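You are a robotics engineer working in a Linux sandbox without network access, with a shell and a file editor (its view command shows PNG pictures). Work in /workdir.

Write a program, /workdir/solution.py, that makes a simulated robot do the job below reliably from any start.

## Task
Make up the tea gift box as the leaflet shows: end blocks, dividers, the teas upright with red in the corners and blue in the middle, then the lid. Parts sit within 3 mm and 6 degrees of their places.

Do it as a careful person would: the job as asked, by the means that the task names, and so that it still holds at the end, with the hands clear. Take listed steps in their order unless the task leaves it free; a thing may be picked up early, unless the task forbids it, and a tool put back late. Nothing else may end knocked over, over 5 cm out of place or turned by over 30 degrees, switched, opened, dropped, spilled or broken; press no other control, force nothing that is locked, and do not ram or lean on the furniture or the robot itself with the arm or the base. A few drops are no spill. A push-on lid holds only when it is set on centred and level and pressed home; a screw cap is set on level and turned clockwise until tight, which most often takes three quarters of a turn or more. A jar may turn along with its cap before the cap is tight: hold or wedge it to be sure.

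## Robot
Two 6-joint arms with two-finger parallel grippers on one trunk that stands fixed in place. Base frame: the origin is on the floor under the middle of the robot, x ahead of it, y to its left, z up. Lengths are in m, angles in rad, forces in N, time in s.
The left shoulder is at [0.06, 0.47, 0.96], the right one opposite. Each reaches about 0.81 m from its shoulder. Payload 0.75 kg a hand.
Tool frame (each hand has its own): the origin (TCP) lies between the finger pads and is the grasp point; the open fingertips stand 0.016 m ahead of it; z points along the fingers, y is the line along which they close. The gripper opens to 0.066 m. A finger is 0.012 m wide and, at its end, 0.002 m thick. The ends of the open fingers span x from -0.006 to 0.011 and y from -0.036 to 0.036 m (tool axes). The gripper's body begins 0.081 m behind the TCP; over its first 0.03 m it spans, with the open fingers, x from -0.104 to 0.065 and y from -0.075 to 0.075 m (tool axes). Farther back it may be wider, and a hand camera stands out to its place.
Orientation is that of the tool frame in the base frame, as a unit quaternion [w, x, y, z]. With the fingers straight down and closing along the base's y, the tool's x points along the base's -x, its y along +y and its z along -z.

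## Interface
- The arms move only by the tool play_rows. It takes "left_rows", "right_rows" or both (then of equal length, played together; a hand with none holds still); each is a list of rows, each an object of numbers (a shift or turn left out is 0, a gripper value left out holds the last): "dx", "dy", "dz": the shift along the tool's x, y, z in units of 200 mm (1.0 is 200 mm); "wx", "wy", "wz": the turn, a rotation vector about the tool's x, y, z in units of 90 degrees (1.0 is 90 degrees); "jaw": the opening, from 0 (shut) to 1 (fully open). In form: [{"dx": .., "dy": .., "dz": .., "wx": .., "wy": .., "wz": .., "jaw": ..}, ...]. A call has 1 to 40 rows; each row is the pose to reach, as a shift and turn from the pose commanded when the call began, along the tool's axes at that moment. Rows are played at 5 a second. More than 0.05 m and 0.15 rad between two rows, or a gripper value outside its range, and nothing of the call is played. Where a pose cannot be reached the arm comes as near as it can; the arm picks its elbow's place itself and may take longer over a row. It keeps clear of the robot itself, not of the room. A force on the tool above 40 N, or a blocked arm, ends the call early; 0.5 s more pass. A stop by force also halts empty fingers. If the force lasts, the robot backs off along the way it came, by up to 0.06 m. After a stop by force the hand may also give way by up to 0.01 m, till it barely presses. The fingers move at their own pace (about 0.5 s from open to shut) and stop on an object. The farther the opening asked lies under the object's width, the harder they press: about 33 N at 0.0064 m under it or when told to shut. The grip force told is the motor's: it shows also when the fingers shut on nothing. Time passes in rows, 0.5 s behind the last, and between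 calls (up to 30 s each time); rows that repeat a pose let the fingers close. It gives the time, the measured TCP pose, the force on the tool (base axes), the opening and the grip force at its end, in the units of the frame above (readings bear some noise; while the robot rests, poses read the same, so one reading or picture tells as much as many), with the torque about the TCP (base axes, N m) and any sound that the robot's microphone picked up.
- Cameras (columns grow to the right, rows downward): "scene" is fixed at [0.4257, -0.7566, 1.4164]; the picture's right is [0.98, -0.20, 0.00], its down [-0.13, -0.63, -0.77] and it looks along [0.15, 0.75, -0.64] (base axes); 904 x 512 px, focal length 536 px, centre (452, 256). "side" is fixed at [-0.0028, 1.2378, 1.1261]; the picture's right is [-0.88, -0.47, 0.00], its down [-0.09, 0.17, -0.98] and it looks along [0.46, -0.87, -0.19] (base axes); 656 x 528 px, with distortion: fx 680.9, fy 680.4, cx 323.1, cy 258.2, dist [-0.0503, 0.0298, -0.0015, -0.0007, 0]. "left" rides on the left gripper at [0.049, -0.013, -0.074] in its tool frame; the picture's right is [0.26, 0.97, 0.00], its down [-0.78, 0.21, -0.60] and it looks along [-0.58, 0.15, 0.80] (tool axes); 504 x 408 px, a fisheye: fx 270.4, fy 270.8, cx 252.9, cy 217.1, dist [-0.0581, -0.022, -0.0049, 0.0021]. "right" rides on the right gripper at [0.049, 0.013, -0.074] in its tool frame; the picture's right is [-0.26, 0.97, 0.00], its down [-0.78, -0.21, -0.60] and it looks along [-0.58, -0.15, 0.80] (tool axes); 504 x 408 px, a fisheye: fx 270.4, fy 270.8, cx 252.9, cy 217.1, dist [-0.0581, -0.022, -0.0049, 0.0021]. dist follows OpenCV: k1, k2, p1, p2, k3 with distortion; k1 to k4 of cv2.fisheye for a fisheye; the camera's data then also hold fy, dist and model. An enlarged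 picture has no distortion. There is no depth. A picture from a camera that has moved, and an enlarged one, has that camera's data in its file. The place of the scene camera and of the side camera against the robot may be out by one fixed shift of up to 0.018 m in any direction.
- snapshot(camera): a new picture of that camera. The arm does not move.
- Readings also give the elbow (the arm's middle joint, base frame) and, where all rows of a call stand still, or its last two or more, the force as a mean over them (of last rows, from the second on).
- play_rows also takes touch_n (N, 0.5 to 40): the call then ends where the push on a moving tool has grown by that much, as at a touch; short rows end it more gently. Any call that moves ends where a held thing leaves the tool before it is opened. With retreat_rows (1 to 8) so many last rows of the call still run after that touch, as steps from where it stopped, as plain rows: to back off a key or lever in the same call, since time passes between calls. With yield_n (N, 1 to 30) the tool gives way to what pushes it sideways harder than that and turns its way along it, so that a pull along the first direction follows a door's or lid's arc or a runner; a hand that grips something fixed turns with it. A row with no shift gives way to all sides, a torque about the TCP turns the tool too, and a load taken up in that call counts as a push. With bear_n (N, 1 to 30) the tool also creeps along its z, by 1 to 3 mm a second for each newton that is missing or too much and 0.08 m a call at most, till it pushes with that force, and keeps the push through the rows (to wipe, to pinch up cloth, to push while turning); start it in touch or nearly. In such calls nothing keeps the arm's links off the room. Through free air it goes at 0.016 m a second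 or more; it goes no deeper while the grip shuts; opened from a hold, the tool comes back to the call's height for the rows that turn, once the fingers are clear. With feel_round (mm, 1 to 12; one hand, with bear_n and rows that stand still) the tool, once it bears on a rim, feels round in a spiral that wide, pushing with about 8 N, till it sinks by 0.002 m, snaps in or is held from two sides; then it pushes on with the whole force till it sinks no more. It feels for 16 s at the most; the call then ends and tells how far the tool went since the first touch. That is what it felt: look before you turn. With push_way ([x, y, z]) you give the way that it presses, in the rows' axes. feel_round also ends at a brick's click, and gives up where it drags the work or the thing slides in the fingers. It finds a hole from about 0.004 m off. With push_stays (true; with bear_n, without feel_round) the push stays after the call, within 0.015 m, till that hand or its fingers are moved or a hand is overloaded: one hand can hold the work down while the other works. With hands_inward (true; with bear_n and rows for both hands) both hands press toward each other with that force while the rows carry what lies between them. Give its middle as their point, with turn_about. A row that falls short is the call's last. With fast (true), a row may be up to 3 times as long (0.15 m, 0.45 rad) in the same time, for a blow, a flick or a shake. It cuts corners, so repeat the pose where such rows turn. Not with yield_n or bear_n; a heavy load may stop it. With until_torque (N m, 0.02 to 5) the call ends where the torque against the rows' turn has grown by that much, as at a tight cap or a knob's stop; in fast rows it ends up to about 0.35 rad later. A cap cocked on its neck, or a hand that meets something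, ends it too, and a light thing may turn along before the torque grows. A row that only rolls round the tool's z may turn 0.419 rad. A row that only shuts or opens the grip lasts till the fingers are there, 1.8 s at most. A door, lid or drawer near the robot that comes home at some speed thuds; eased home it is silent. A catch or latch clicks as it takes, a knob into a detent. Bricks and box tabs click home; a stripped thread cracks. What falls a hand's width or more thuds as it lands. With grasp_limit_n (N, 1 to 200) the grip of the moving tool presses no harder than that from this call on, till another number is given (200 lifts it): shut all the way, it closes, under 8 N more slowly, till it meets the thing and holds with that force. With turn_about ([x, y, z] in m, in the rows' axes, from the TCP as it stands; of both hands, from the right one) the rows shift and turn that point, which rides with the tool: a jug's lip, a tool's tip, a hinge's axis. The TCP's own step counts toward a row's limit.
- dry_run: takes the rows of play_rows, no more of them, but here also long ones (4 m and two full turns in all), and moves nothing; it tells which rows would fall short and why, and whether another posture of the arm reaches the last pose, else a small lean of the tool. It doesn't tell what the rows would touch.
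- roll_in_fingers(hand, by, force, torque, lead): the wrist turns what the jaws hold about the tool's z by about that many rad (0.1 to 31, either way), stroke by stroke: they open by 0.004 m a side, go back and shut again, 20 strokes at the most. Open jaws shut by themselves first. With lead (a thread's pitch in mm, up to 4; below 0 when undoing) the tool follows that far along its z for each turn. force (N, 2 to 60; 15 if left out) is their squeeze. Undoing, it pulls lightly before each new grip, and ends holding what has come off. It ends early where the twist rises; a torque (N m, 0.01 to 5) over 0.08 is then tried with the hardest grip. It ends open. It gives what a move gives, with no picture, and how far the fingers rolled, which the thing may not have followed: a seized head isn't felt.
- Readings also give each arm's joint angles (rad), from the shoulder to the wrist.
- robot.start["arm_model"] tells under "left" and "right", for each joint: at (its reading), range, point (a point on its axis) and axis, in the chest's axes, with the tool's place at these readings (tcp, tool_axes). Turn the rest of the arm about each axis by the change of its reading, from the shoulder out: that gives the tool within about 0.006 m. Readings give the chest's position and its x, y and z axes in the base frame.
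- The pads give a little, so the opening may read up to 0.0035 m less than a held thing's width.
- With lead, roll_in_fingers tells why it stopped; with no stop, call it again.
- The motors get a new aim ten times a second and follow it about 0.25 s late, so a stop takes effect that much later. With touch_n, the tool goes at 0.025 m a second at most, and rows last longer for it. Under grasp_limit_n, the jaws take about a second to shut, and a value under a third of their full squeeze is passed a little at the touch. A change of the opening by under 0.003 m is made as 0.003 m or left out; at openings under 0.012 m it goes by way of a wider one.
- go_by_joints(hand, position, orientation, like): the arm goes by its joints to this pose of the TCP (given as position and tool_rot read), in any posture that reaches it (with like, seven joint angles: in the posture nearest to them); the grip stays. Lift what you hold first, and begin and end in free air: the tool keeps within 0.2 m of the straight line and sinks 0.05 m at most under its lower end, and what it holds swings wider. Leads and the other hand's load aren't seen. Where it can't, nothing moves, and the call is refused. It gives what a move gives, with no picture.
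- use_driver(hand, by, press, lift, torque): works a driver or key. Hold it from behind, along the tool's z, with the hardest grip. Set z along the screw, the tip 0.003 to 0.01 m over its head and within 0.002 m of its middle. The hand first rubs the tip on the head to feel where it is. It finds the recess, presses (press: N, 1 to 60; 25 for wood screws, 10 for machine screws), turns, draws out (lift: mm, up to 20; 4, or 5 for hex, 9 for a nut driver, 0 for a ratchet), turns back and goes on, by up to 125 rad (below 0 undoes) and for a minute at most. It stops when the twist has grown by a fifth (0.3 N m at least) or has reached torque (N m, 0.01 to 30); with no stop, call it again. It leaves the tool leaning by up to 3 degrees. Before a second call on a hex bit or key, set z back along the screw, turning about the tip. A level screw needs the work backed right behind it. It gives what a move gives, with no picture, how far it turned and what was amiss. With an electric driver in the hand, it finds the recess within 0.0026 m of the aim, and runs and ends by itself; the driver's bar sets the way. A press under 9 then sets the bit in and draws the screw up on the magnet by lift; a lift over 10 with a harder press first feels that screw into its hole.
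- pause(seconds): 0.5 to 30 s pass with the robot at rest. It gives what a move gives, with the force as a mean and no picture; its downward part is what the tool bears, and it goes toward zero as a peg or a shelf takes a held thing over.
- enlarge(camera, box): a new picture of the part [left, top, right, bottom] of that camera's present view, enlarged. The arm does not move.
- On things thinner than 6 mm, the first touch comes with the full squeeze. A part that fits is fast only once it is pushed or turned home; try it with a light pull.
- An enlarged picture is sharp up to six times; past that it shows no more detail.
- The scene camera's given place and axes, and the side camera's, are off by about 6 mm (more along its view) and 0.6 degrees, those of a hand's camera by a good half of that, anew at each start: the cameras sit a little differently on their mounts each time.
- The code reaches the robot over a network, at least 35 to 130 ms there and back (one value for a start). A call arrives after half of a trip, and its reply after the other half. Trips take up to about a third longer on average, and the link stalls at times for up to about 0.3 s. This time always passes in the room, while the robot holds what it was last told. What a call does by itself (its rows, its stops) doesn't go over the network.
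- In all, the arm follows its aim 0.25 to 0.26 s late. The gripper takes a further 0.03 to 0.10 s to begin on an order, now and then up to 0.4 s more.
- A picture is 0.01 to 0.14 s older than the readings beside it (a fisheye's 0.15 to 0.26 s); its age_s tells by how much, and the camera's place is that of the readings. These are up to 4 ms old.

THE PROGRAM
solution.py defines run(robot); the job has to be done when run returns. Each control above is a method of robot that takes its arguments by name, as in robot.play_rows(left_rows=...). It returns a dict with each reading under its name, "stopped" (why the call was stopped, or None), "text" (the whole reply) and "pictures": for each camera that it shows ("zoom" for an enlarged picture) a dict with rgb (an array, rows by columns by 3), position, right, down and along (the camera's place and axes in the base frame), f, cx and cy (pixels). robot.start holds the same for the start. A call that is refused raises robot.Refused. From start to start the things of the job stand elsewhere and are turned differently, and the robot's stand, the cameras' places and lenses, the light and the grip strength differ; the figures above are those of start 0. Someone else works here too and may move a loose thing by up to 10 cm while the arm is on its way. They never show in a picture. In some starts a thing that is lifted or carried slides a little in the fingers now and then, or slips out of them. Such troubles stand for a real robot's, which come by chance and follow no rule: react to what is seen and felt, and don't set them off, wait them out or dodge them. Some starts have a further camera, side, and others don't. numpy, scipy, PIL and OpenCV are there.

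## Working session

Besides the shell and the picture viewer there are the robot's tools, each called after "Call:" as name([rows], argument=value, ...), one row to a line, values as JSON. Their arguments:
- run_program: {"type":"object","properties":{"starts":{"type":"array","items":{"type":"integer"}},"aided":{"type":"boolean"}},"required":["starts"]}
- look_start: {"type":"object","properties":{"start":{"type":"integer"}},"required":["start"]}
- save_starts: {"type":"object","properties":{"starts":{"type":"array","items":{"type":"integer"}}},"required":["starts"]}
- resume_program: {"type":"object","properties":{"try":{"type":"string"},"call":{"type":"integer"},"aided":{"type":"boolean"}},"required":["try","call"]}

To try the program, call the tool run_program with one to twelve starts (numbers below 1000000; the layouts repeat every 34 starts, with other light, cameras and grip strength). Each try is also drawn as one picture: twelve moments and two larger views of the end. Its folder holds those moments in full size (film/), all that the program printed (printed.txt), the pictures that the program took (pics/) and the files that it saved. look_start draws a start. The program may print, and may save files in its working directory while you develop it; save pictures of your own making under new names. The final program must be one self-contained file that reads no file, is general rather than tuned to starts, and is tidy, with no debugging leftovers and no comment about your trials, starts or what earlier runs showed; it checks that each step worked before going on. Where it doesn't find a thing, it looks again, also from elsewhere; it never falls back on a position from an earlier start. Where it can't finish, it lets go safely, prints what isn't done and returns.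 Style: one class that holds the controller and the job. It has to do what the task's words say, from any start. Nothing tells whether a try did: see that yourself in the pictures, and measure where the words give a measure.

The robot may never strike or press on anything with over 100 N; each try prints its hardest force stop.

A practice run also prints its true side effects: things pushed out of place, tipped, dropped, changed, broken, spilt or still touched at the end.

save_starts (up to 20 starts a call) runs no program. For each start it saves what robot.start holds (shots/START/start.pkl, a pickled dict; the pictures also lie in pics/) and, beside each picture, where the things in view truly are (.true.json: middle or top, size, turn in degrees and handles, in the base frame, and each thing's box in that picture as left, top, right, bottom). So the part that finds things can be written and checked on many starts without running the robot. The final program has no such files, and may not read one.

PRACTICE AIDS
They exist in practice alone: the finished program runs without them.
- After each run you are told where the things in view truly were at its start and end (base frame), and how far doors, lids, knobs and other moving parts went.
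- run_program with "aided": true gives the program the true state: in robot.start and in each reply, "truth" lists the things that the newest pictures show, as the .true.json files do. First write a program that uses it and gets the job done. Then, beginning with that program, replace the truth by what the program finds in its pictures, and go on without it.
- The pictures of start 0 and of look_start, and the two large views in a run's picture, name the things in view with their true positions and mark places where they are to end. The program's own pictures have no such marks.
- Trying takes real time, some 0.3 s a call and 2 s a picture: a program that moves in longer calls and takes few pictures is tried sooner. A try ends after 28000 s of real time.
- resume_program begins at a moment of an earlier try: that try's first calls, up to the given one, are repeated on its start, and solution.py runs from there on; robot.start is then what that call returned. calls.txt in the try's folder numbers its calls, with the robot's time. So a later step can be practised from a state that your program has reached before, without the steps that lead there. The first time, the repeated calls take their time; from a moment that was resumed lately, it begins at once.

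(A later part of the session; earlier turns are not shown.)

```bash
cd /workdir; cat src/30_vision* src/35_grasps*
```

```text
# ---------------------------------------------------------------- seeing shapes in a picture
# An item is a pair: a shape and its pose in the camera's frame.

BENCH_TINT = np.array([1.08, 1.0, 0.78])    # pictures are balanced so that the bench has this colour


def ramp(value, low, high):
    return np.clip((value - low) / (high - low), 0, 1)


def colour_maps(rgb):
    """How much each pixel looks like each colour of the parts, from 0 to 1; NONE is the bench."""
    r, g, b = cv2.split(cv2.GaussianBlur(rgb, (0, 0), 0.8))
    total = r + g + b + 40
    warm = (r - b) / (r + b + 30)
    yellowish = (g - b) / (g + b + 30)
    reddish = (r - g) / (r + g + 30)
    maps = np.zeros((HAND + 1,) + r.shape, np.float32)
    maps[GREEN] = ramp(-reddish, 0.02, 0.08) * ramp(yellowish, -0.04, -0.01)
    maps[RED] = ramp((r - 2 * g + b) / total, 0.04, 0.12) * ramp(reddish, 0.06, 0.13)
    maps[YELLOW] = ramp(yellowish, 0.18, 0.3) * ramp(reddish, 0.25, 0.17)
    maps[BLUE] = ramp(-yellowish, 0.025, 0.08) * ramp(-warm, 0.07, 0.14)
    plain = 1 - maps[GREEN:BLUE + 1].max(0)
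    maps[DARK] = ramp(total, 420, 300) * ramp(warm, 0.11, 0.05) * plain
    maps[WHITE] = ramp(total, 280, 400) * ramp(warm, 0.13, 0.07) * plain
    maps[WOOD] = ramp(warm, 0.17, 0.27) * ramp(reddish, 0.03, 0.08) * (1 - maps[RED])
    maps[NONE] = plain * (1 - maps[DARK])
    return maps


def camera_pose(picture):
    u, _, vt = np.linalg.svd(np.column_stack([picture['right'], picture['down'], picture['along']]))
    return pose(u @ vt, picture['position'])


def view_of(picture, gains):
    rgb = picture['rgb'].astype(np.float32) * np.float32(gains)
    return Bag(f=picture['f'], centre=np.array([picture['cx'], picture['cy']]) - 0.5,
               size=np.array(rgb.shape[1::-1]), maps=colour_maps(rgb),
               levels=cv2.GaussianBlur(np.sqrt(rgb + 10), (0, 0), 0.6))


def white_balance(pictures):
    """Gains that give the bench, which is the commonest warm colour in the pictures, its own tint."""
    pixels = np.vstack([picture['rgb'][::4, ::4].reshape(-1, 3) for picture in pictures]).astype(float)
    pixels = pixels[(pixels.max(1) < 235) & (pixels[:, 1] > 70) & (pixels[:, 0] > 1.1 * pixels[:, 2])]
    return BENCH_TINT / np.median(pixels / pixels[:, 1:2], axis=0)


def project(view, points):
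    return points[..., :2] / np.maximum(points[..., 2:], 0.005) * view.f + view.centre


def rays(view, pixels):
    return np.concatenate([(pixels - view.centre) / view.f, np.ones_like(pixels[..., :1])], -1)


def inside(view, pixels, margin=0):
    return ((pixels >= margin) & (pixels <= view.size - 1 - margin)).all(-1)


def lookup(image, pixels):
    """The image's values at pixels (an array of any shape by 2), interpolated."""
    count = pixels.size // 2
    grid = np.zeros((-(-max(count, 1) // 256) * 256, 2), np.float32)
    grid[:count] = pixels.reshape(-1, 2)
    values = cv2.remap(image, grid.reshape(-1, 256, 2), None, cv2.INTER_LINEAR)
    return values.reshape(len(grid), -1)[:count].reshape(pixels.shape[:-1] + image.shape[2:])


def cast(items, directions):
    """What rays from the camera meet first: its depth, the item's number and its colour."""
    depth = np.full(len(directions), np.inf)
    owner, colour = np.full(len(directions), -1), np.full(len(directions), NONE)
    units = directions / np.linalg.norm(directions, axis=1, keepdims=True)
    for index, (form, T) in enumerate(items):
        middle = apply(T, form.middle)
        outside = middle @ middle - form.radius ** 2
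        near = np.flatnonzero(units @ middle > math.sqrt(outside)) if outside > 0 else np.arange(len(units))
        if not len(near):
            continue
        normals = form.planes[:, :3] @ T[:3, :3].T
        along = (normals @ directions[near].T).astype(np.float32)
        along[along == 0] = 1e-9
        reach = (normals @ T[:3, 3] - form.planes[:, 3]).astype(np.float32)[:, None] / along
        enter = np.maximum.reduceat(np.where(along < 0, reach, 0), form.starts)
        leave = np.minimum.reduceat(np.where(along > 0, reach, np.inf), form.starts)
        enter[enter >= leave] = np.inf
        first = enter.min(0)
        wins = first < depth[near]
        hit = near[wins]
        depth[hit], owner[hit], colour[hit] = first[wins], index, form.colours[enter.argmin(0)[wins]]
    return depth, owner, colour


def edge_points(form, eye, step):
    """Points along a shape's edges as seen from eye, their tangents and their edges' numbers."""
    edges, distance = [form.edges], math.hypot(eye[0], eye[1])
    for radius, low, high in form.drums:
        if distance > radius:
            for angle in math.atan2(eye[1], eye[0]) + np.array([-1, 1]) * math.acos(radius / distance):
                edges.append([[(radius * math.cos(angle), radius * math.sin(angle), z) for z in (low, high)]])
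    edges = np.concatenate(edges)
    spans = edges[:, 1] - edges[:, 0]
    lengths = np.linalg.norm(spans, axis=1)
    counts = np.round(lengths / step).astype(int)
    number = np.repeat(np.arange(len(edges)), counts)
    fraction = (np.arange(len(number)) - np.repeat(np.cumsum(counts) - counts, counts) + 0.5) / counts[number]
    points = [edges[number, 0] + spans[number] * fraction[:, None]]
    tangents, numbers = [spans[number] / lengths[number, None]], [number]
    for radius, low, high in form.drums:
        ring = circle(1.0, max(16, int(2 * math.pi * radius / step)))
        for j, z in enumerate(np.unique([low, high])):
            points.append(np.c_[ring * radius, np.full(len(ring), z)])
            tangents.append(np.c_[-ring[:, 1], ring[:, 0], np.zeros(len(ring))])
            numbers.append(len(edges) + 4 * j + np.arange(len(ring)) * 4 // len(ring))
    return np.vstack(points), np.vstack(tangents), np.concatenate(numbers)


def visible_edges(view, item, others):
    """The points of an item's edges that the camera should see, and the colours on both sides of them."""
    form, T = item
    eye = inv(T)[:3, 3]
    step = min(5 * max(np.linalg.norm(eye - form.middle), 0.06) / view.f, max(form.radius / 20, 3 * MM))
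    points, tangents, edge = edge_points(form, eye, step)
    points = apply(T, points)
    pixels = project(view, points)
    along = project(view, points + tangents @ T[:3, :3].T * 1e-4) - pixels
    length = np.linalg.norm(along, axis=1)
    keep = (points[:, 2] > 0.02) & inside(view, pixels, 5) & (length * points[:, 2] > 0.25e-4 * view.f)
    points, pixels, edge = points[keep], pixels[keep], edge[keep]
    normal = along[keep, ::-1] * (1, -1) / length[keep, None]
    probes = rays(view, np.vstack([pixels + offset * normal for offset in (0, -2.5, 2.5)]))
    depth, owner, colour = (found.reshape(3, -1) for found in cast([item] + others, probes))
    screened = (owner[1:] > 0) & (depth[1:] < points[:, 2] - 4 * MM)
    keep = (depth[0] > points[:, 2] - 0.4 * MM) & ~screened.any(0) & (colour != HAND).all(0)
    x, y, w = (points[keep, 0] / points[keep, 2], points[keep, 1] / points[keep, 2], 1 / points[keep, 2])
    u, v = normal[keep].T
    rates = view.f * np.column_stack([u * w, v * w, -(u * x + v * y) * w, -u * x * y - v * (1 + y * y),
                                      u * (1 + x * x) + v * x * y, v * x - u * y])
    return Bag(edge=edge[keep], pixel=pixels[keep], normal=normal[keep], colours=colour[1:, keep].T,
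               scale=view.f * w, rates=rates @ adjoint(T), outline=(owner[1, keep] == 0) != (owner[2, keep] == 0),
               share=keep.sum() * step / form.radius)


def edge_candidates(view, samples, reach):
    """For each sample the likeliest edges across it: their offsets in pixels and their merits."""
    offsets = np.arange(-reach - 3, reach + 4)
    line = samples.pixel[:, None] + offsets[None, :, None] * samples.normal[:, None]
    aside = (samples.normal[:, ::-1] * (1.5, -1.5))[:, None]
    profile = sum(lookup(view.levels, line + k * aside) for k in (-1, 0, 1)) / 3
    step = profile[:, 2:] - profile[:, :-2]
    grey = step.mean(2)
    strength = np.sqrt(grey ** 2 + 2 * ((step - grey[..., None]) ** 2).sum(2))
    left, peak, right = strength[:, 1:-3], strength[:, 2:-2], strength[:, 3:-1]
    exact = offsets[3:-3] + 0.5 * (left - right) / np.minimum(left - 2 * peak + right, -1e-6)
    merit = peak ** 2 / (peak ** 2 + 0.35 ** 2) * ((peak > left) & (peak >= right) & (peak > 0.12))
    merit *= inside(view, line[:, 3:-3], 3)
    likeness = np.zeros(line.shape[:2], np.float32)
    for colour in np.unique(samples.colours[samples.colours != NONE]):
        sign = (samples.colours[:, 1] == colour).astype(int) - (samples.colours[:, 0] == colour)
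        rows = np.flatnonzero(sign)
        likeness[rows] += sign[rows, None] * lookup(view.maps[colour], line[rows])
    merit *= np.clip(0.5 + 0.7 * (likeness[:, 5:-1] - likeness[:, 1:-5]), 0.1, 1)
    best = np.argsort(-merit, axis=1)[:, :3 + reach // 5]
    merit = np.take_along_axis(merit, best, 1)
    return np.where(merit > 0, np.take_along_axis(exact, best, 1), 0).astype(np.float32), merit


def search_edges(view, samples, rates, rng):
    """The step, in units of its spread, that lays most samples on edges; rates take it to pixels."""
    reach = int(np.clip(2.7 * np.percentile(np.linalg.norm(rates, axis=1), 97), 4, 48))
    offsets, merit = edge_candidates(view, samples, reach)
    apart = (np.arange(-reach - 1, reach + 2, dtype=np.float32) - offsets[..., None]) ** 2
    rows = np.arange(len(rates)) * (2 * reach + 3) + reach + 1
    trials, blur = np.vstack([np.zeros(6), rng.normal(size=(600, 6))]), max(reach / 7, 1.5)
    while True:
        table = (merit[..., None] * np.exp(apart / (-2 * blur ** 2))).max(1)
        table[:, [0, -1]] = 0
        moved = np.rint(trials @ rates.T).clip(-reach - 1, reach + 1).astype(int)
        score = 120 * table.ravel()[rows + moved].mean(1) - 0.5 * (trials ** 2).sum(1)
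        elite = trials[np.argsort(-score)[:40]]
        if blur < 1.1:
            return elite[0]
        local = np.linalg.cholesky(np.linalg.inv(rates.T @ rates / len(rates) * 3 / blur ** 2 + 2 * np.eye(6)))
        a, b, c = elite[rng.integers(40, size=(3, 300))]
        trials = np.vstack([elite, a + (b - c) * rng.uniform(0, 0.7, (300, 1)) + rng.normal(size=(300, 6)) @ local.T])
        blur *= 0.75


def colour_cover(view, item, others, samples):
    """The share of the item's visible surface that has the colour it should have."""
    low, high = samples.pixel.min(0), samples.pixel.max(0)
    pixels = np.dstack(np.meshgrid(*np.linspace(low, high, 22).T)).reshape(-1, 2)
    _, owner, colour = cast([item] + others, rays(view, pixels))
    agrees = []
    for each in np.unique(colour[owner == 0]):
        likeness = view.maps[each]
        if each in (WHITE, WOOD):
            likeness = 1 - np.maximum(view.maps[GREEN], view.maps[BLUE])
        printed = 1.8 if each in (RED, BLUE) else 1.0
        agrees.append(printed * lookup(likeness, pixels[(owner == 0) & (colour == each)]))
    return float(np.concatenate(agrees).mean()) if agrees else 0.0


def match(view, item, others, spread, rng):
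    """Fits an item to the picture, within a spread (the covariance of its twist) of where it is.

    Gives its pose, the information and the pull of the edges on its twist there, and the share of
    its edges and colour that the picture bears out; None if too little of it is in view.
    """
    form, start = item
    values, vectors = np.linalg.eigh(spread)
    root, z = vectors * np.sqrt(np.maximum(values, 1e-14)), np.zeros(6)
    for blur in (None, 2.2, 1.3, 1.0):
        T = start @ twist(root @ z)
        samples = visible_edges(view, (form, T), others)
        if len(samples.edge) < 14:
            return None
        rates = samples.rates @ root
        if blur is None:
            z = search_edges(view, samples, rates, rng)
            continue
        offsets, merit = edge_candidates(view, samples, int(2 + 2 * blur))
        step = np.zeros(6)
        for _ in range(4):
            near = merit * np.exp(-0.5 * ((offsets - (rates @ step)[:, None]) / blur) ** 2)
            total = near.sum(1)
            wanted, sure = (near * offsets).sum(1) / (total + 1e-9), total / (total + 0.1)
            bias = 0.25 ** 2 + (0.12 * MM * samples.scale) ** 2
            weight = sure / ((0.6 * blur) ** 2 + np.bincount(samples.edge, sure)[samples.edge] * bias)
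            step = np.linalg.solve(rates.T @ (rates * weight[:, None]) + np.eye(6), rates.T @ (weight * wanted) - z)
        z = z + step
    borne, plain = np.minimum(total / 0.25, 1), samples.outline | (samples.colours[:, 0] != samples.colours[:, 1])
    return Bag(pose=T, information=samples.rates.T @ (samples.rates * weight[:, None]),
               pull=samples.rates.T @ (weight * wanted), samples=samples, borne=borne, share=samples.share,
               support=float(np.average(borne, weights=0.4 + 1.6 * plain)),
               cover=colour_cover(view, (form, T), others, samples))


def bench_grid(step, z=0.0):
    x, y = np.meshgrid(np.arange(0.16, 0.96, step), np.arange(-0.8, 0.72, step), indexing='ij')
    return np.dstack([x, y, np.full(x.shape, z)])


def outline_hits(view, camera, form, others, count):
    """Poses on the bench at which the picture, laid flat at the shape's top, shows its outline."""
    step = (2.5 if form.radius < 0.1 else 4) * MM
    grid = bench_grid(step, form.top)
    points = apply(inv(camera), grid)
    seen = inside(view, project(view, points), 3) & (points[..., 2] > 0.03)
    if seen.sum() < 100:
        return []
    rows, columns = np.flatnonzero(seen.any(1)), np.flatnonzero(seen.any(0))
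    crop = np.s_[rows[0]:rows[-1] + 1, columns[0]:columns[-1] + 1]
    grid, points, seen = grid[crop], points[crop], seen[crop]
    seen[seen] = cast(others, points[seen] / points[seen][:, 2:])[0] > points[seen][:, 2]
    seen = cv2.erode(seen.astype(np.float32), np.ones((3, 3)))
    pixels = project(view, points)
    levels = lookup(view.levels, pixels)
    gx, gy = (cv2.Sobel(levels, -1, dx, 1 - dx) * seen[..., None] for dx in (0, 1))
    energy, *field = (cv2.GaussianBlur(part.sum(2), (0, 0), 0.9)
                      for part in (gx * gx + gy * gy, gy * gy - gx * gx, -2 * gx * gy))
    field = [part / (energy + 12) for part in field]
    colour = cv2.GaussianBlur(lookup(view.maps[form.colours[0]], pixels) * seen, (0, 0), 1.0)
    outline, tangents, _ = edge_points(form, np.zeros(3), step / 2)
    level = (np.abs(outline[:, 2] - form.top) < 1e-4) & (np.abs(tangents[:, 2]) < 0.1)
    outline, angles = outline[level], np.arctan2(tangents[level, 1], tangents[level, 0])
    half = int(np.linalg.norm(outline, axis=1).max() / step) + 2
    turns = max(1, round(2 * math.pi / max(form.repeats, 2) / (2.0 * step / form.radius)))
    best, best_yaw = np.zeros(seen.shape, np.float32), np.zeros(seen.shape)
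    for yaw in np.arange(turns) * 2 * math.pi / max(form.repeats, 2) / turns:
        def mean_along(image, values):
            kernel = np.zeros((2 * half + 1,) * 2, np.float32)
            np.add.at(kernel, tuple(np.rint(outline @ rot_z(yaw).T / step + half).astype(int).T[:2]), values)
            return cv2.filter2D(image, -1, kernel / len(outline), borderType=cv2.BORDER_CONSTANT)

        edges = mean_along(field[0], np.cos(2 * (angles + yaw))) + mean_along(field[1], np.sin(2 * (angles + yaw)))
        score = np.maximum(edges, 0) * (0.1 + np.minimum(mean_along(colour, 1.0), 0.5))
        best_yaw[score > best] = yaw
        best = np.maximum(best, score)
    peaks = np.argwhere((best == cv2.dilate(best, np.ones((9, 9)))) & (best > 0.03))
    peaks = peaks[np.argsort(-best[tuple(peaks.T)])[:count]]
    return [flat(*grid[i, j, :2], best_yaw[i, j]) for i, j in peaks]


# ---------------------------------------------------------------- the job's places and grasps
# The work frame is the base frame with its origin raised to the bench top.

BENCH_HEIGHT = 0.74                         # a first guess; the pictures measure it
FLOOR, PITCH = 4 * MM, 47 * MM              # the box's floor, and from cell to cell
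CLEAR = 80 * MM                             # what is carried passes over everything at this height
STAND_FRONT = 0.24                          # the robot's own stand is higher than the parts
PICTURE = [110, 30, 400, 300]               # the part of a hand camera's view that is used
TEAS = ('yellow', 'blue', 'red')
COUNTS = {'box': 1, 'lid': 1, 'rack': 1, 'leaflet': 1, 'block': 2, 'red': 4, 'yellow': 4, 'blue': 1}
SURVEYS = {'left': np.array([(0.42, 0.10), (0.62, 0.10), (0.63, 0.38), (0.40, 0.36)]),
           'right': np.array([(0.48, 0.03), (0.42, -0.14), (0.64, -0.12), (0.65, -0.42), (0.40, -0.40)])}
PLACES = (
    [('block', flat(-side * 77.3 * MM, 0, math.pi * (side < 0), FLOOR)) for side in (1, -1)]
    + [('long', flat(0, side * PITCH / 2, 0, FLOOR)) for side in (1, -1)]
    + [('cross', flat(side * PITCH / 2, 0, math.pi / 2, FLOOR)) for side in (1, -1)]
    + [('yellow', flat(i * PITCH, j * PITCH, 0, FLOOR)) for i, j in ((1, 0), (-1, 0), (0, 1), (0, -1))]
    + [('blue', flat(0, 0, 0, FLOOR))]
    + [('red', flat(i * PITCH, j * PITCH, 0, FLOOR)) for i in (1, -1) for j in (1, -1)]
    + [('lid', flat(0, 0, 0, 27 * MM))])
PHASES = (('block',), ('long',), ('cross',), TEAS + ('lid',))
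UNREACHABLE = 60.0                          # a cost from which on a way of holding is ruled out
EXTRA_MOVE = 3.5                            # the cost of setting a part down on the way, or of a drag


def grip(width, opening, force, top, depth, yaws, tilts, weight, leans=(0,), offsets=(0,)):
    """How a part is held, in millimetres, newtons and degrees; weight is how much exactness it needs.

    The tool's poses are in the part's frame; leaning and off-centre ones only serve to move it about the bench.
    """
    ways = np.array([(yaw, tilt, lean, offset) for yaw in yaws for tilt in tilts for lean in leans
                     for offset in offsets], float)
    tools = np.array([flat(0, 0, yaw * DEG, (top - depth) * MM) @ shift(offset * MM)
                      @ pointing(0, tilt * DEG, lean * DEG) @ inv(PINCH) for yaw, tilt, lean, offset in ways])
    _, tilt, lean, offset = ways.T
    return Bag(width=width * MM, opening=opening * MM, force=force, tools=tools, weight=weight,
               plain=(lean == 0) & (offset == 0) & (tilt < 45),
               cost=((tilt - 3) / 22) ** 2 + (tilt < 0) * 0.3 + (lean / 11) ** 2 + np.abs(offset) / 25)


def gate(level, play, aside=0.0, pitch=0.0, sway=0.0):
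    """A rim or a gap that a part has to pass on its way in, in millimetres and degrees.

    level is the height of the middle of its foot there, play how far off it may be along its axes. It is held
    aside along its length and pitched, and the wrist sways it about to feel for the gap.
    """
    return Bag(level=level * MM, play=np.array(play) * MM, sway=sway * DEG,
               offset=pose(rot_y(pitch * DEG), (aside * MM, 0, 0)))


TILTS = (-20, -10, 0, 7, 14, 21, 28)
FAR_TILTS = TILTS + (35, 42, 49)
GRIPS = {'block': grip(16, 36, 26, 56, 12, (90, -90), FAR_TILTS, 1.2, (0, -15, 15, -28, 28), (0, -30, -52)),
         'long': grip(3, 16, 30, 36, 11, (0,), TILTS, 2.0),
         'cross': grip(3, 16, 30, 36, 10, (0,), TILTS, 1.4),
         'red': grip(41, 62, 10, 52.5, 10, (0,), FAR_TILTS, 1.4, (0, -18, 18), (0, -9)),
         'yellow': grip(41, 62, 10, 52.5, 10, (0,), FAR_TILTS, 1.4),
         'lid': grip(22, 50, 30, 58, 12, range(0, 180, 20), TILTS + (35,), 1.5)}
GRIPS['blue'] = GRIPS['red']
GATES = {'block': [gate(40, (4, 3, 3))],
         'long': [gate(67.2, (1.2, 1.0, 2), pitch=-5, sway=2.2), gate(54.3, (4, 4, 7), aside=-1.5, pitch=-5, sway=2.2)],
         'cross': [gate(40, (0.9, 0.9, 2))],
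         **dict.fromkeys(TEAS, [gate(60, (1.5, 1.5, 3)), gate(40, (0.8, 0.8, 2.5))])}
BLOCK_SLANTS = np.array([flat(36 * MM, 0, turn * DEG) for turn in (24, -24)])
WALL_PINCHES = np.array([shift(x * MM, y * MM, 28 * MM) @ pointing(yaw * DEG + turn, tilt * DEG) @ inv(PINCH)
                         for along in (-47, 0, 47) for side in (1, -1)
                         for x, y, yaw in ((along, side * 71.2, 0), (side * 87.2, along * 0.8, 90))
                         for turn in (0, math.pi) for tilt in (0, 12, 24, 34)])
WALL_COSTS = 8 * (1 + WALL_PINCHES[:, 2, 2])
WALL_OPENING = 22 * MM


def symmetries(form):
    return np.array([flat(0, 0, 2 * math.pi * k / form.repeats) for k in range(form.repeats)])


def turned_like(T, wanted, repeats):
    """Of the poses in which a shape looks as at T, the one whose yaw is nearest to the wanted one's."""
    apart = yaw_of(wanted) - yaw_of(T)
    return T @ flat(0, 0, apart - wrap(apart, 2 * math.pi / repeats))


def hand_points(opening):
    """Points on the outside of the fingers, the gripper's body and its cameras, in the tool's frame."""
    points = [(4 + x, side * (opening / MM / 2 + 1.25 + 0.452 * h), 16 - h) for side in (-1, 1)
              for h in (0, 5, 10, 16, 24, 36, 50, 66) for x in (-5.1 - 0.357 * h, 0, 5.1 + 0.194 * h)]
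    for xs, ys, zs in (((-20, 20), (-75, 75), (-81,)), ((35, 67), (-28, 0, 28), (-68, -95)),
                       ((-104, -70), (-25, 25), (-81, -120)), ((-40, 40), (-40, 40), (-190,))):
        points += list(cuboid(xs, ys, zs))
    return np.array(points) * MM


def corners_of(form):
    return cuboid(*zip(form.low, form.high))


def footprint(form):
    """Points at most 25 mm apart over the rectangle that a shape covers."""
    xs, ys = (np.linspace(low, high, int((high - low) / 0.025) + 2) for low, high in zip(form.low[:2], form.high))
    return cuboid(xs, ys, (0,))


def carry_points(poses, points):
    """The points at each of an array of poses."""
    return np.swapaxes(poses[..., :3, :3] @ points.T + poses[..., :3, 3:], -1, -2)


def distance_to(form, T, points):
    """About how far points are from a shape at pose T; below zero they are in it."""
    local = apply(inv(T), points)
    apart = np.maximum(form.low - local, local - form.high).max(-1)
    near = apart < 30 * MM
    heights = local[near] @ form.planes[:, :3].T + form.planes[:, 3]
    apart[near] = np.maximum.reduceat(heights, form.starts, axis=1).min(1) if near.any() else 0
    return apart


def flat_distance(form, poses, points):
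    """How far the nearest of some points is from a shape's footprint, at each of an array of poses."""
    local = (points[:, :2] - poses[..., None, :2, 3]) @ poses[..., :2, :2]
    beyond = np.maximum(form.low[:2] - local, local - form.high[:2])
    return (np.linalg.norm(np.maximum(beyond, 0), axis=-1) + np.minimum(beyond.max(-1), 0)).min(-1)


def lifted(poses, height):
    poses = poses.copy()
    poses[..., 2, 3] += height
    return poses


Setback = RuntimeWarning                    # a step went wrong, and the job goes on from what is seen
```

```bash
cd /workdir; cat src/40_model* src/45_look*
```

```text
class TeaBoxJob:
    """Makes up the tea gift box, and holds the controller that it is done with.

    All that is known of the arms' errors and of the things' places is kept in one Kalman filter. Its
    nodes are poses on a parent (the stand, an arm's link, a hand, the box); the hands' cameras feed it.
    """

    def __init__(self, robot):
        self.robot, self.reply = robot, robot.start
        self.rng = np.random.default_rng(0)
        self.cov, self.nodes, self.things = np.zeros((0, 0)), [], []
        self.stand = self.add_node(None, shift(z=-BENCH_HEIGHT), (0, 0, 12, 0.3, 0.3, 0))
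        self.arms = [self.make_arm('left', 1), self.make_arm('right', -1)]
        for kind, count in COUNTS.items():
            for _ in range(count):
                self.add_thing(kind, None, np.eye(4), np.zeros(6)).lost = True
        self.box, self.rack, self.leaflet = (self.of_kind(kind)[0] for kind in ('box', 'rack', 'leaflet'))
        self.rack.form = FULL_RACK
        self.bench = None
        self.filled = [None] * len(PLACES)

    # ------------------------------------------------------------ what is known

    @staticmethod
    def variances(sigmas):
        return np.diag((np.array(sigmas) * np.repeat([MM, DEG], 3)) ** 2)

    def add_node(self, parent, local, sigmas):
        """sigmas: the doubt along and about its own axes, in millimetres and degrees."""
        node = Bag(at=slice(len(self.cov), len(self.cov) + 6), parent=parent, pose=local, rates=np.eye(6))
        self.cov = block_diag(self.cov, self.variances(sigmas))
        self.nodes.append(node)
        return node

    def make_arm(self, name, side):
        arm = Bag(name=name, side=side, shoulder=shift(0.06, 0.47 * side, 0.96), offsets=np.zeros(6), load=None,
                  gains=None, opening=JAW_SPAN, command=None, q=None, parked=False, rising=np.zeros(6, bool),
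                  lag=np.zeros((2, 6)))
        arm.base = self.add_node(self.stand, arm.shoulder, (3, 3, 3, 0.4, 0.4, 0.4))
        arm.links = self.add_node(arm.base, np.eye(4), np.zeros(6))
        self.cov[arm.links.at, arm.links.at] = np.diag((np.array([1.5, 0.8, 0.8, 4.5, 2, 3.5]) * DEG) ** 2)
        arm.wrist = self.add_node(arm.links, np.eye(4), (2, 2, 2, 0.4, 0.4, 0.4))
        arm.hand = self.add_node(arm.wrist, np.eye(4), np.zeros(6))
        read = self.read_pose(arm)
        arm.mount = arm.given_mount = inv(read) @ camera_pose(self.robot.start['pictures'][name])
        self.set_joints(arm, read)
        return arm

    def read_pose(self, arm):
        w, x, y, z = self.reply[arm.name + '_tool_rot']
        return pose(Rotation.from_quat([x, y, z, w]).as_matrix(), self.reply[arm.name + '_position'])

    def set_joints(self, arm, read):
        """Takes in a read tool pose. The hand's own small error is forgotten as the arm moves."""
        q = arm_joints(inv(arm.shoulder) @ read)
        kept = 0.0 if arm.q is None else math.exp(-np.abs(q - arm.q).sum() / 0.6)
        arm.q, at = q, arm.hand.at
        arm.links.pose, arm.links.rates = arm_pose(q + arm.offsets)
        arm.hand.pose = twist(kept * untwist(arm.hand.pose))
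        self.cov[at] *= kept
        self.cov[:, at] *= kept
        self.cov[at, at] += (1.005 - kept ** 2) * self.variances((0.7, 0.7, 0.7, 0.22, 0.22, 0.22))

    def where(self, node):
        return np.eye(4) if node is None else self.where(node.parent) @ node.pose

    def rates(self, node):
        """How the node twists, in its own frame, with the filter's state."""
        if node is None:
            return np.zeros((6, len(self.cov)))
        rates = adjoint(inv(node.pose)) @ self.rates(node.parent)
        rates[:, node.at] += node.rates
        return rates

    def relative(self, thing, node):
        """A thing's pose in the frame of a node, and how it twists there with the filter's state."""
        T = inv(self.where(node)) @ self.where(thing)
        return T, self.rates(thing) - adjoint(inv(T)) @ self.rates(node)

    def attach(self, thing, parent):
        thing.pose, rates = self.relative(thing, parent)
        thing.parent = parent
        self.cov[thing.at] = rates @ self.cov
        self.cov[:, thing.at] = self.cov @ rates.T

    def turn_frame(self, thing, turn):
        """Turns a thing's own frame about its axis."""
        thing.pose, rates = thing.pose @ turn, adjoint(inv(turn))
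        self.cov[thing.at] = rates @ self.cov[thing.at]
        self.cov[:, thing.at] = self.cov[:, thing.at] @ rates.T

    def put(self, thing, parent, local, sigmas):
        """Forgets all about where a thing was."""
        thing.parent, thing.pose = parent, local
        self.cov[thing.at] = self.cov[:, thing.at] = 0
        self.cov[thing.at, thing.at] = self.variances(sigmas)

    def add_thing(self, kind, parent, local, sigmas):
        thing = self.add_node(parent, local, sigmas)
        vars(thing).update(kind=kind, form=SHAPES[kind], lost=False, sides_known=True)
        self.things.append(thing)
        return thing

    def of_kind(self, *kinds):
        return [thing for thing in self.things if thing.kind in kinds]

    def on_bench(self):
        return [thing for thing in self.things if thing.parent is None and not thing.lost]

    def correct(self, change):
        for node in self.nodes:
            if change[node.at].any():
                node.pose = node.pose @ twist(change[node.at])
        for arm in self.arms:
            arm.offsets = arm.offsets + change[arm.links.at]
            arm.links.pose, arm.links.rates = arm_pose(arm.q + arm.offsets)

    def surprise(self, arm, thing, fit):
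        """The squared number of standard deviations by which a fit differs from what was expected."""
        T, rates = self.relative(thing, arm.hand)
        off = untwist(inv(fit.pose) @ inv(arm.mount) @ T)
        return off @ np.linalg.solve(np.eye(6) + fit.information @ rates @ self.cov @ rates.T, fit.information @ off)

    def fuse(self, arm, thing, fit):
        """Takes a fit of a thing in this arm's picture into the filter."""
        change = np.zeros(len(self.cov))
        for _ in range(4):
            T, rates = self.relative(thing, arm.hand)
            off = untwist(inv(fit.pose) @ inv(arm.mount) @ T) - rates @ change
            shared = self.cov @ rates.T
            gain = shared @ np.linalg.inv(np.eye(6) + fit.information @ rates @ shared)
            step = gain @ (fit.pull - fit.information @ off) - change
            self.correct(step)
            change += step
            if np.abs(step).max() < 3 * MM:
                break
        self.cov -= gain @ fit.information @ shared.T
        self.cov = (self.cov + self.cov.T) / 2

    # ------------------------------------------------------------ looking

    def photograph(self, arm):
        return self.robot.enlarge(camera=arm.name, box=PICTURE)['pictures']['zoom']

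    def enter(self, arm, picture):
        """Makes the filter's arm stand as it did for this picture."""
        self.set_joints(arm, camera_pose(picture) @ inv(arm.given_mount))
        return view_of(picture, arm.gains)

    def camera(self, arm):
        return self.where(arm.hand) @ arm.mount

    def calibrate_camera(self, arm, pictures):
        """Measures the camera's colour cast, and its place on the hand from the open fingers."""
        arm.gains = white_balance(pictures)
        view = view_of(dict(pictures[0], rgb=np.median([picture['rgb'] for picture in pictures], 0)), arm.gains)
        fingers = (fingers_shape(arm.opening, DARK), inv(arm.given_mount) @ PINCH)
        carry = adjoint(inv(fingers[1]))
        spread = carry @ self.variances((5, 5, 5, 0.25, 0.25, 0.25)) @ carry.T
        fit = max((match(view, fingers, [], spread, self.rng) for _ in range(4)), key=lambda fit: fit.support)
        arm.mount = PINCH @ inv(fit.pose)
        return fit.support > 0.8

    def scene(self, arm, without=()):
        """The items that this arm's camera has before it."""
        back = inv(self.camera(arm))
        return [(fingers_shape(arm.opening), inv(arm.mount) @ PINCH)] + [
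            (thing.form, back @ self.where(thing)) for thing in self.things if not thing.lost and thing not in without]

    def freedom(self, thing, share):
        """The covariance of the twist by which a thing may have shifted unnoticed; share is how disturbed it is.

        A held part pivots in the fingers long before it shifts in any other way.
        """
        if thing.parent is None:
            return share ** 2 * self.variances((3, 3, 0, 0, 0, 3))
        if thing.parent in self.things:
            return share ** 2 * self.variances((1.0, 1.0, 0.3, 0.3, 0.3, 0.8))
        carry, rare = adjoint(inv(thing.pose) @ PINCH), min(share, 1.0)
        sigmas = (2, 0.3 * rare, 2.5 * rare, 1.2 * rare, 5, 2 if len(thing.form.drums) else 0.5 * rare)
        return share ** 2 * carry @ self.variances(sigmas) @ carry.T

    def loosen(self, thing, share):
        self.cov[thing.at, thing.at] += self.freedom(thing, share)

    def fit_thing(self, arm, view, thing, guess=None, slack=0.3):
        """Fits a thing near where it is expected, or near a guess of its pose."""
        T, rates = self.relative(thing, arm.hand)
        spread = rates @ self.cov @ rates.T + self.freedom(thing, slack) + self.variances([0.05] * 6)
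        if guess is not None:
            T, rows = inv(self.where(arm.hand)) @ guess, [0, 1, 5]
            spread += self.variances((30, 30, 0, 0, 0, 30))
            seen = spread[np.ix_(rows, rows)] + self.variances((5, 5, 0, 0, 0, 6))[np.ix_(rows, rows)]
            spread -= spread[:, rows] @ np.linalg.solve(seen, spread[rows])
        others = self.scene(arm, [thing] + [other for other in self.things if other.parent is thing])
        others += [(other.form, inv(arm.mount) @ T @ other.pose) for other in self.things
                   if other.parent is thing and not other.lost]
        return match(view, (thing.form, inv(arm.mount) @ T), others, spread, self.rng)

    @staticmethod
    def convincing(thing, fit, least=0.8):
        printed = thing.kind in ('rack', 'leaflet', 'long', 'cross')
        return fit is not None and fit.support > least - 0.15 * printed and fit.cover > 0.42

    def check(self, arm, view, thing):
        """Follows a thing in a picture: True if it is there, False if not, None if that can't be told."""
        for slack in (0.3, 1.2, 2.5):
            fit = self.fit_thing(arm, view, thing, slack=slack)
            if fit is None or fit.share < 1.0:
                return None
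            if self.convincing(thing, fit):
                for _ in range(6):
                    if self.surprise(arm, thing, fit) < 25:
                        self.loosen(thing, 0.02)
                        self.fuse(arm, thing, fit)
                        return True
                    self.loosen(thing, slack)
                    slack *= 1.5
                return None
        return False if fit.share > 3 and min(fit.support, fit.cover + 0.2) < 0.55 else None

    def follow(self, arm, view, focus=(), extra=3):
        """Checks the things of the focus and the nearest others in view; gives those that were seen."""
        back, seen = inv(self.camera(arm)), []
        middles = [(apply(back @ self.where(thing), thing.form.middle), thing) for thing in self.things
                   if not thing.lost and thing not in focus and thing.kind != 'leaflet']
        near = [(np.linalg.norm(middle) / math.sqrt(thing.form.radius), thing) for middle, thing in middles
                if middle[2] > 0.03 and inside(view, project(view, middle), -view.f * thing.form.radius / middle[2] / 2)]
        for thing in list(focus) + [thing for _, thing in sorted(near, key=lambda pair: pair[0])]:
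            if len(seen) >= len(focus) + extra:
                break
            found = self.check(arm, view, thing)
            if found:
                seen.append(thing)
            elif found is False and thing.parent is None:
                if self.detect(arm, view, thing, within=0.16):
                    seen.append(thing)
                elif np.linalg.norm(apply(back, self.where(thing)[:3, 3])) < 0.32:
                    thing.lost = True
        return seen

    def look(self, arm, *focus, extra=2):
        return self.follow(arm, self.enter(arm, self.photograph(arm)), focus, extra)

    def detections(self, arm, view, thing, within=math.inf):
        """Fits of a thing wherever its outline shows on the bench and nothing else is known to be."""
        fits, was = [], self.where(thing)
        others = [other for other in self.on_bench() if other is not thing]
        for guess in outline_hits(view, self.camera(arm), thing.form, self.scene(arm)[:1], 3 + COUNTS[thing.kind]):
            guess = turned_like(guess, was, max(thing.form.repeats, 2))
            if np.linalg.norm(guess[:2, 3] - was[:2, 3]) > within or any(
                    flat_distance(other.form, other.pose, guess[None, :3, 3]) < 2 * MM for other in others):
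                continue
            if thing.kind == 'leaflet' and abs(yaw_of(guess)) > 25 * DEG:
                continue
            fit = self.fit_thing(arm, view, thing, guess)
            if fit is not None and fit.share > (3 if thing.kind == 'leaflet' else 4) and fit.cover > 0.55:
                fits.append(fit)
        return [fit for fit in fits if self.convincing(thing, fit, 0.88)]

    @staticmethod
    def merit(fit):
        return fit.support * min(fit.share, 8) ** 0.2

    def adopt(self, arm, thing, fit):
        """Takes a thing to be where a fit has it."""
        T = self.camera(arm) @ fit.pose
        if thing.lost or self.surprise(arm, thing, fit) > 25:
            self.put(thing, None, flat(T[0, 3], T[1, 3], yaw_of(T)), (60, 60, 0, 0, 0, 20))
            thing.sides_known = thing.kind != 'block' and thing.form is not FULL_RACK
        thing.lost = False
        self.fuse(arm, thing, fit)

    def detect(self, arm, view, thing, within=math.inf):
        fits = self.detections(arm, view, thing, within)
        if fits:
            self.adopt(arm, thing, max(fits, key=self.merit))
        return bool(fits)

    def aim_at(self, arm, point, distance, roll=0.0, least_tilt=0):
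        """The most upright tool pose in reach that has a point well in the camera's view."""
        apart = np.array(point[:2]) - self.where(arm.base)[:2, 3]
        yaw = math.atan2(apart[1], apart[0])
        tools = np.array([shift(*point[:2], 0.03) @ pointing(yaw, tilt * DEG) @ flat(0, 0, roll, -distance)
                          for tilt in range(least_tilt, 61, 4)])
        return tools[np.argmin(self.strain(arm, tools) + np.arange(len(tools)) * 0.3)]

    def scan(self, arm, shots):
        """Looks for lost things in pictures.

        The box comes first, as it shows the arm's errors best, and the leaflet before the teas that it depicts.
        """
        for picture in shots:
            if self.detect(arm, self.enter(arm, picture), self.box):
                break
        for picture in shots:
            view = self.enter(arm, picture)
            self.follow(arm, view, extra=20)
            for kind in ('box', 'lid', 'block') + (() if self.leaflet.lost else TEAS):
                for thing in self.of_kind(kind):
                    if thing.lost and not self.detect(arm, view, thing):
                        break
        for thing in self.of_kind('rack', 'leaflet'):
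            found = [(fit, picture) for picture in shots if thing.lost
                     for fit in self.detections(arm, self.enter(arm, picture), thing)]
            if found:
                fit, picture = max(found, key=lambda pair: self.merit(pair[0]))
                self.enter(arm, picture)
                self.adopt(arm, thing, fit)
        self.take_reply(self.reply)

    def survey(self, arm, aims):
        """Takes pictures of these points of the bench and looks for lost things in them."""
        shots = []
        self.anchor(arm)
        for x, y in aims:
            self.travel(arm, self.aim_at(arm, (x, y), 0.33 + 0.4 * max(x - 0.65, 0)))
            shots.append(self.photograph(arm))
        self.park(arm)
        if arm.gains is None:
            self.calibrate_camera(arm, shots)
        for _ in range(3):
            lost = sum(thing.lost for thing in self.things)
            self.scan(arm, shots)
            if sum(thing.lost for thing in self.things) in (0, lost):
                break

    def inspect(self, thing):
        """Looks closely at a block or at the rack to learn which way round it stands."""
        for roll in (0.0, 0.7, -0.7):
            ways = [(arm, self.aim_at(arm, thing.pose[:2, 3], distance, roll)) for arm in self.arms
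                    for distance in (0.11 + thing.form.radius * 0.4, 0.2)]
            arm, tool = min(ways, key=lambda way: self.strain(*way) + 20 * gap(way[1], thing.pose)[0])
            self.hover(arm, tool, JAW_SPAN, apply(tool, hand_points(JAW_SPAN))[:, 2].min() - CLEAR)
            view = self.enter(arm, self.photograph(arm))
            if thing not in self.follow(arm, view, [thing]):
                continue
            evidence = self.side_evidence(arm, view, thing)
            if abs(evidence) > 1:
                self.turn_frame(thing, flat(0, 0, math.pi * (evidence < 0)))
                thing.sides_known = True
                return
        raise Setback(f'it is not seen which way round the {thing.kind} stands')

    def side_evidence(self, arm, view, thing):
        """Over 1 if a block's grooves or the rack's long dividers are where they are taken to be."""
        back, marks = inv(self.camera(arm)), []
        for turn in (0, math.pi):
            T = back @ thing.pose @ flat(0, 0, turn)
            if thing.kind == 'block':
                spots = cuboid((4.2, 5.8), (-23.5, 23.5), (56,)) * MM
            else:
                spots = cuboid((-23.5, 23.5), (-48, 16), (46,)) * MM
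            along = np.array([0, 1, 0] if thing.kind == 'block' else [1, 0, 0]) * 6.5 * MM
            notch, *rim = (lookup(view.levels, project(view, apply(T, spots + k * along))) for k in (0, -1, 1))
            marks.append(np.abs(notch - np.mean(rim, 0)).mean() + 0.1)
        return math.log(marks[0] / marks[1], 1.7)

    def split_rack(self):
        """From here on the dividers are things of their own."""
        self.rack.form = SHAPES['rack']
        for kind, at in RACK_PLACES:
            self.add_thing(kind, self.rack, shift(*at), (2, 0.4, 0.5, 1.5, 0.3, 0.4))
```

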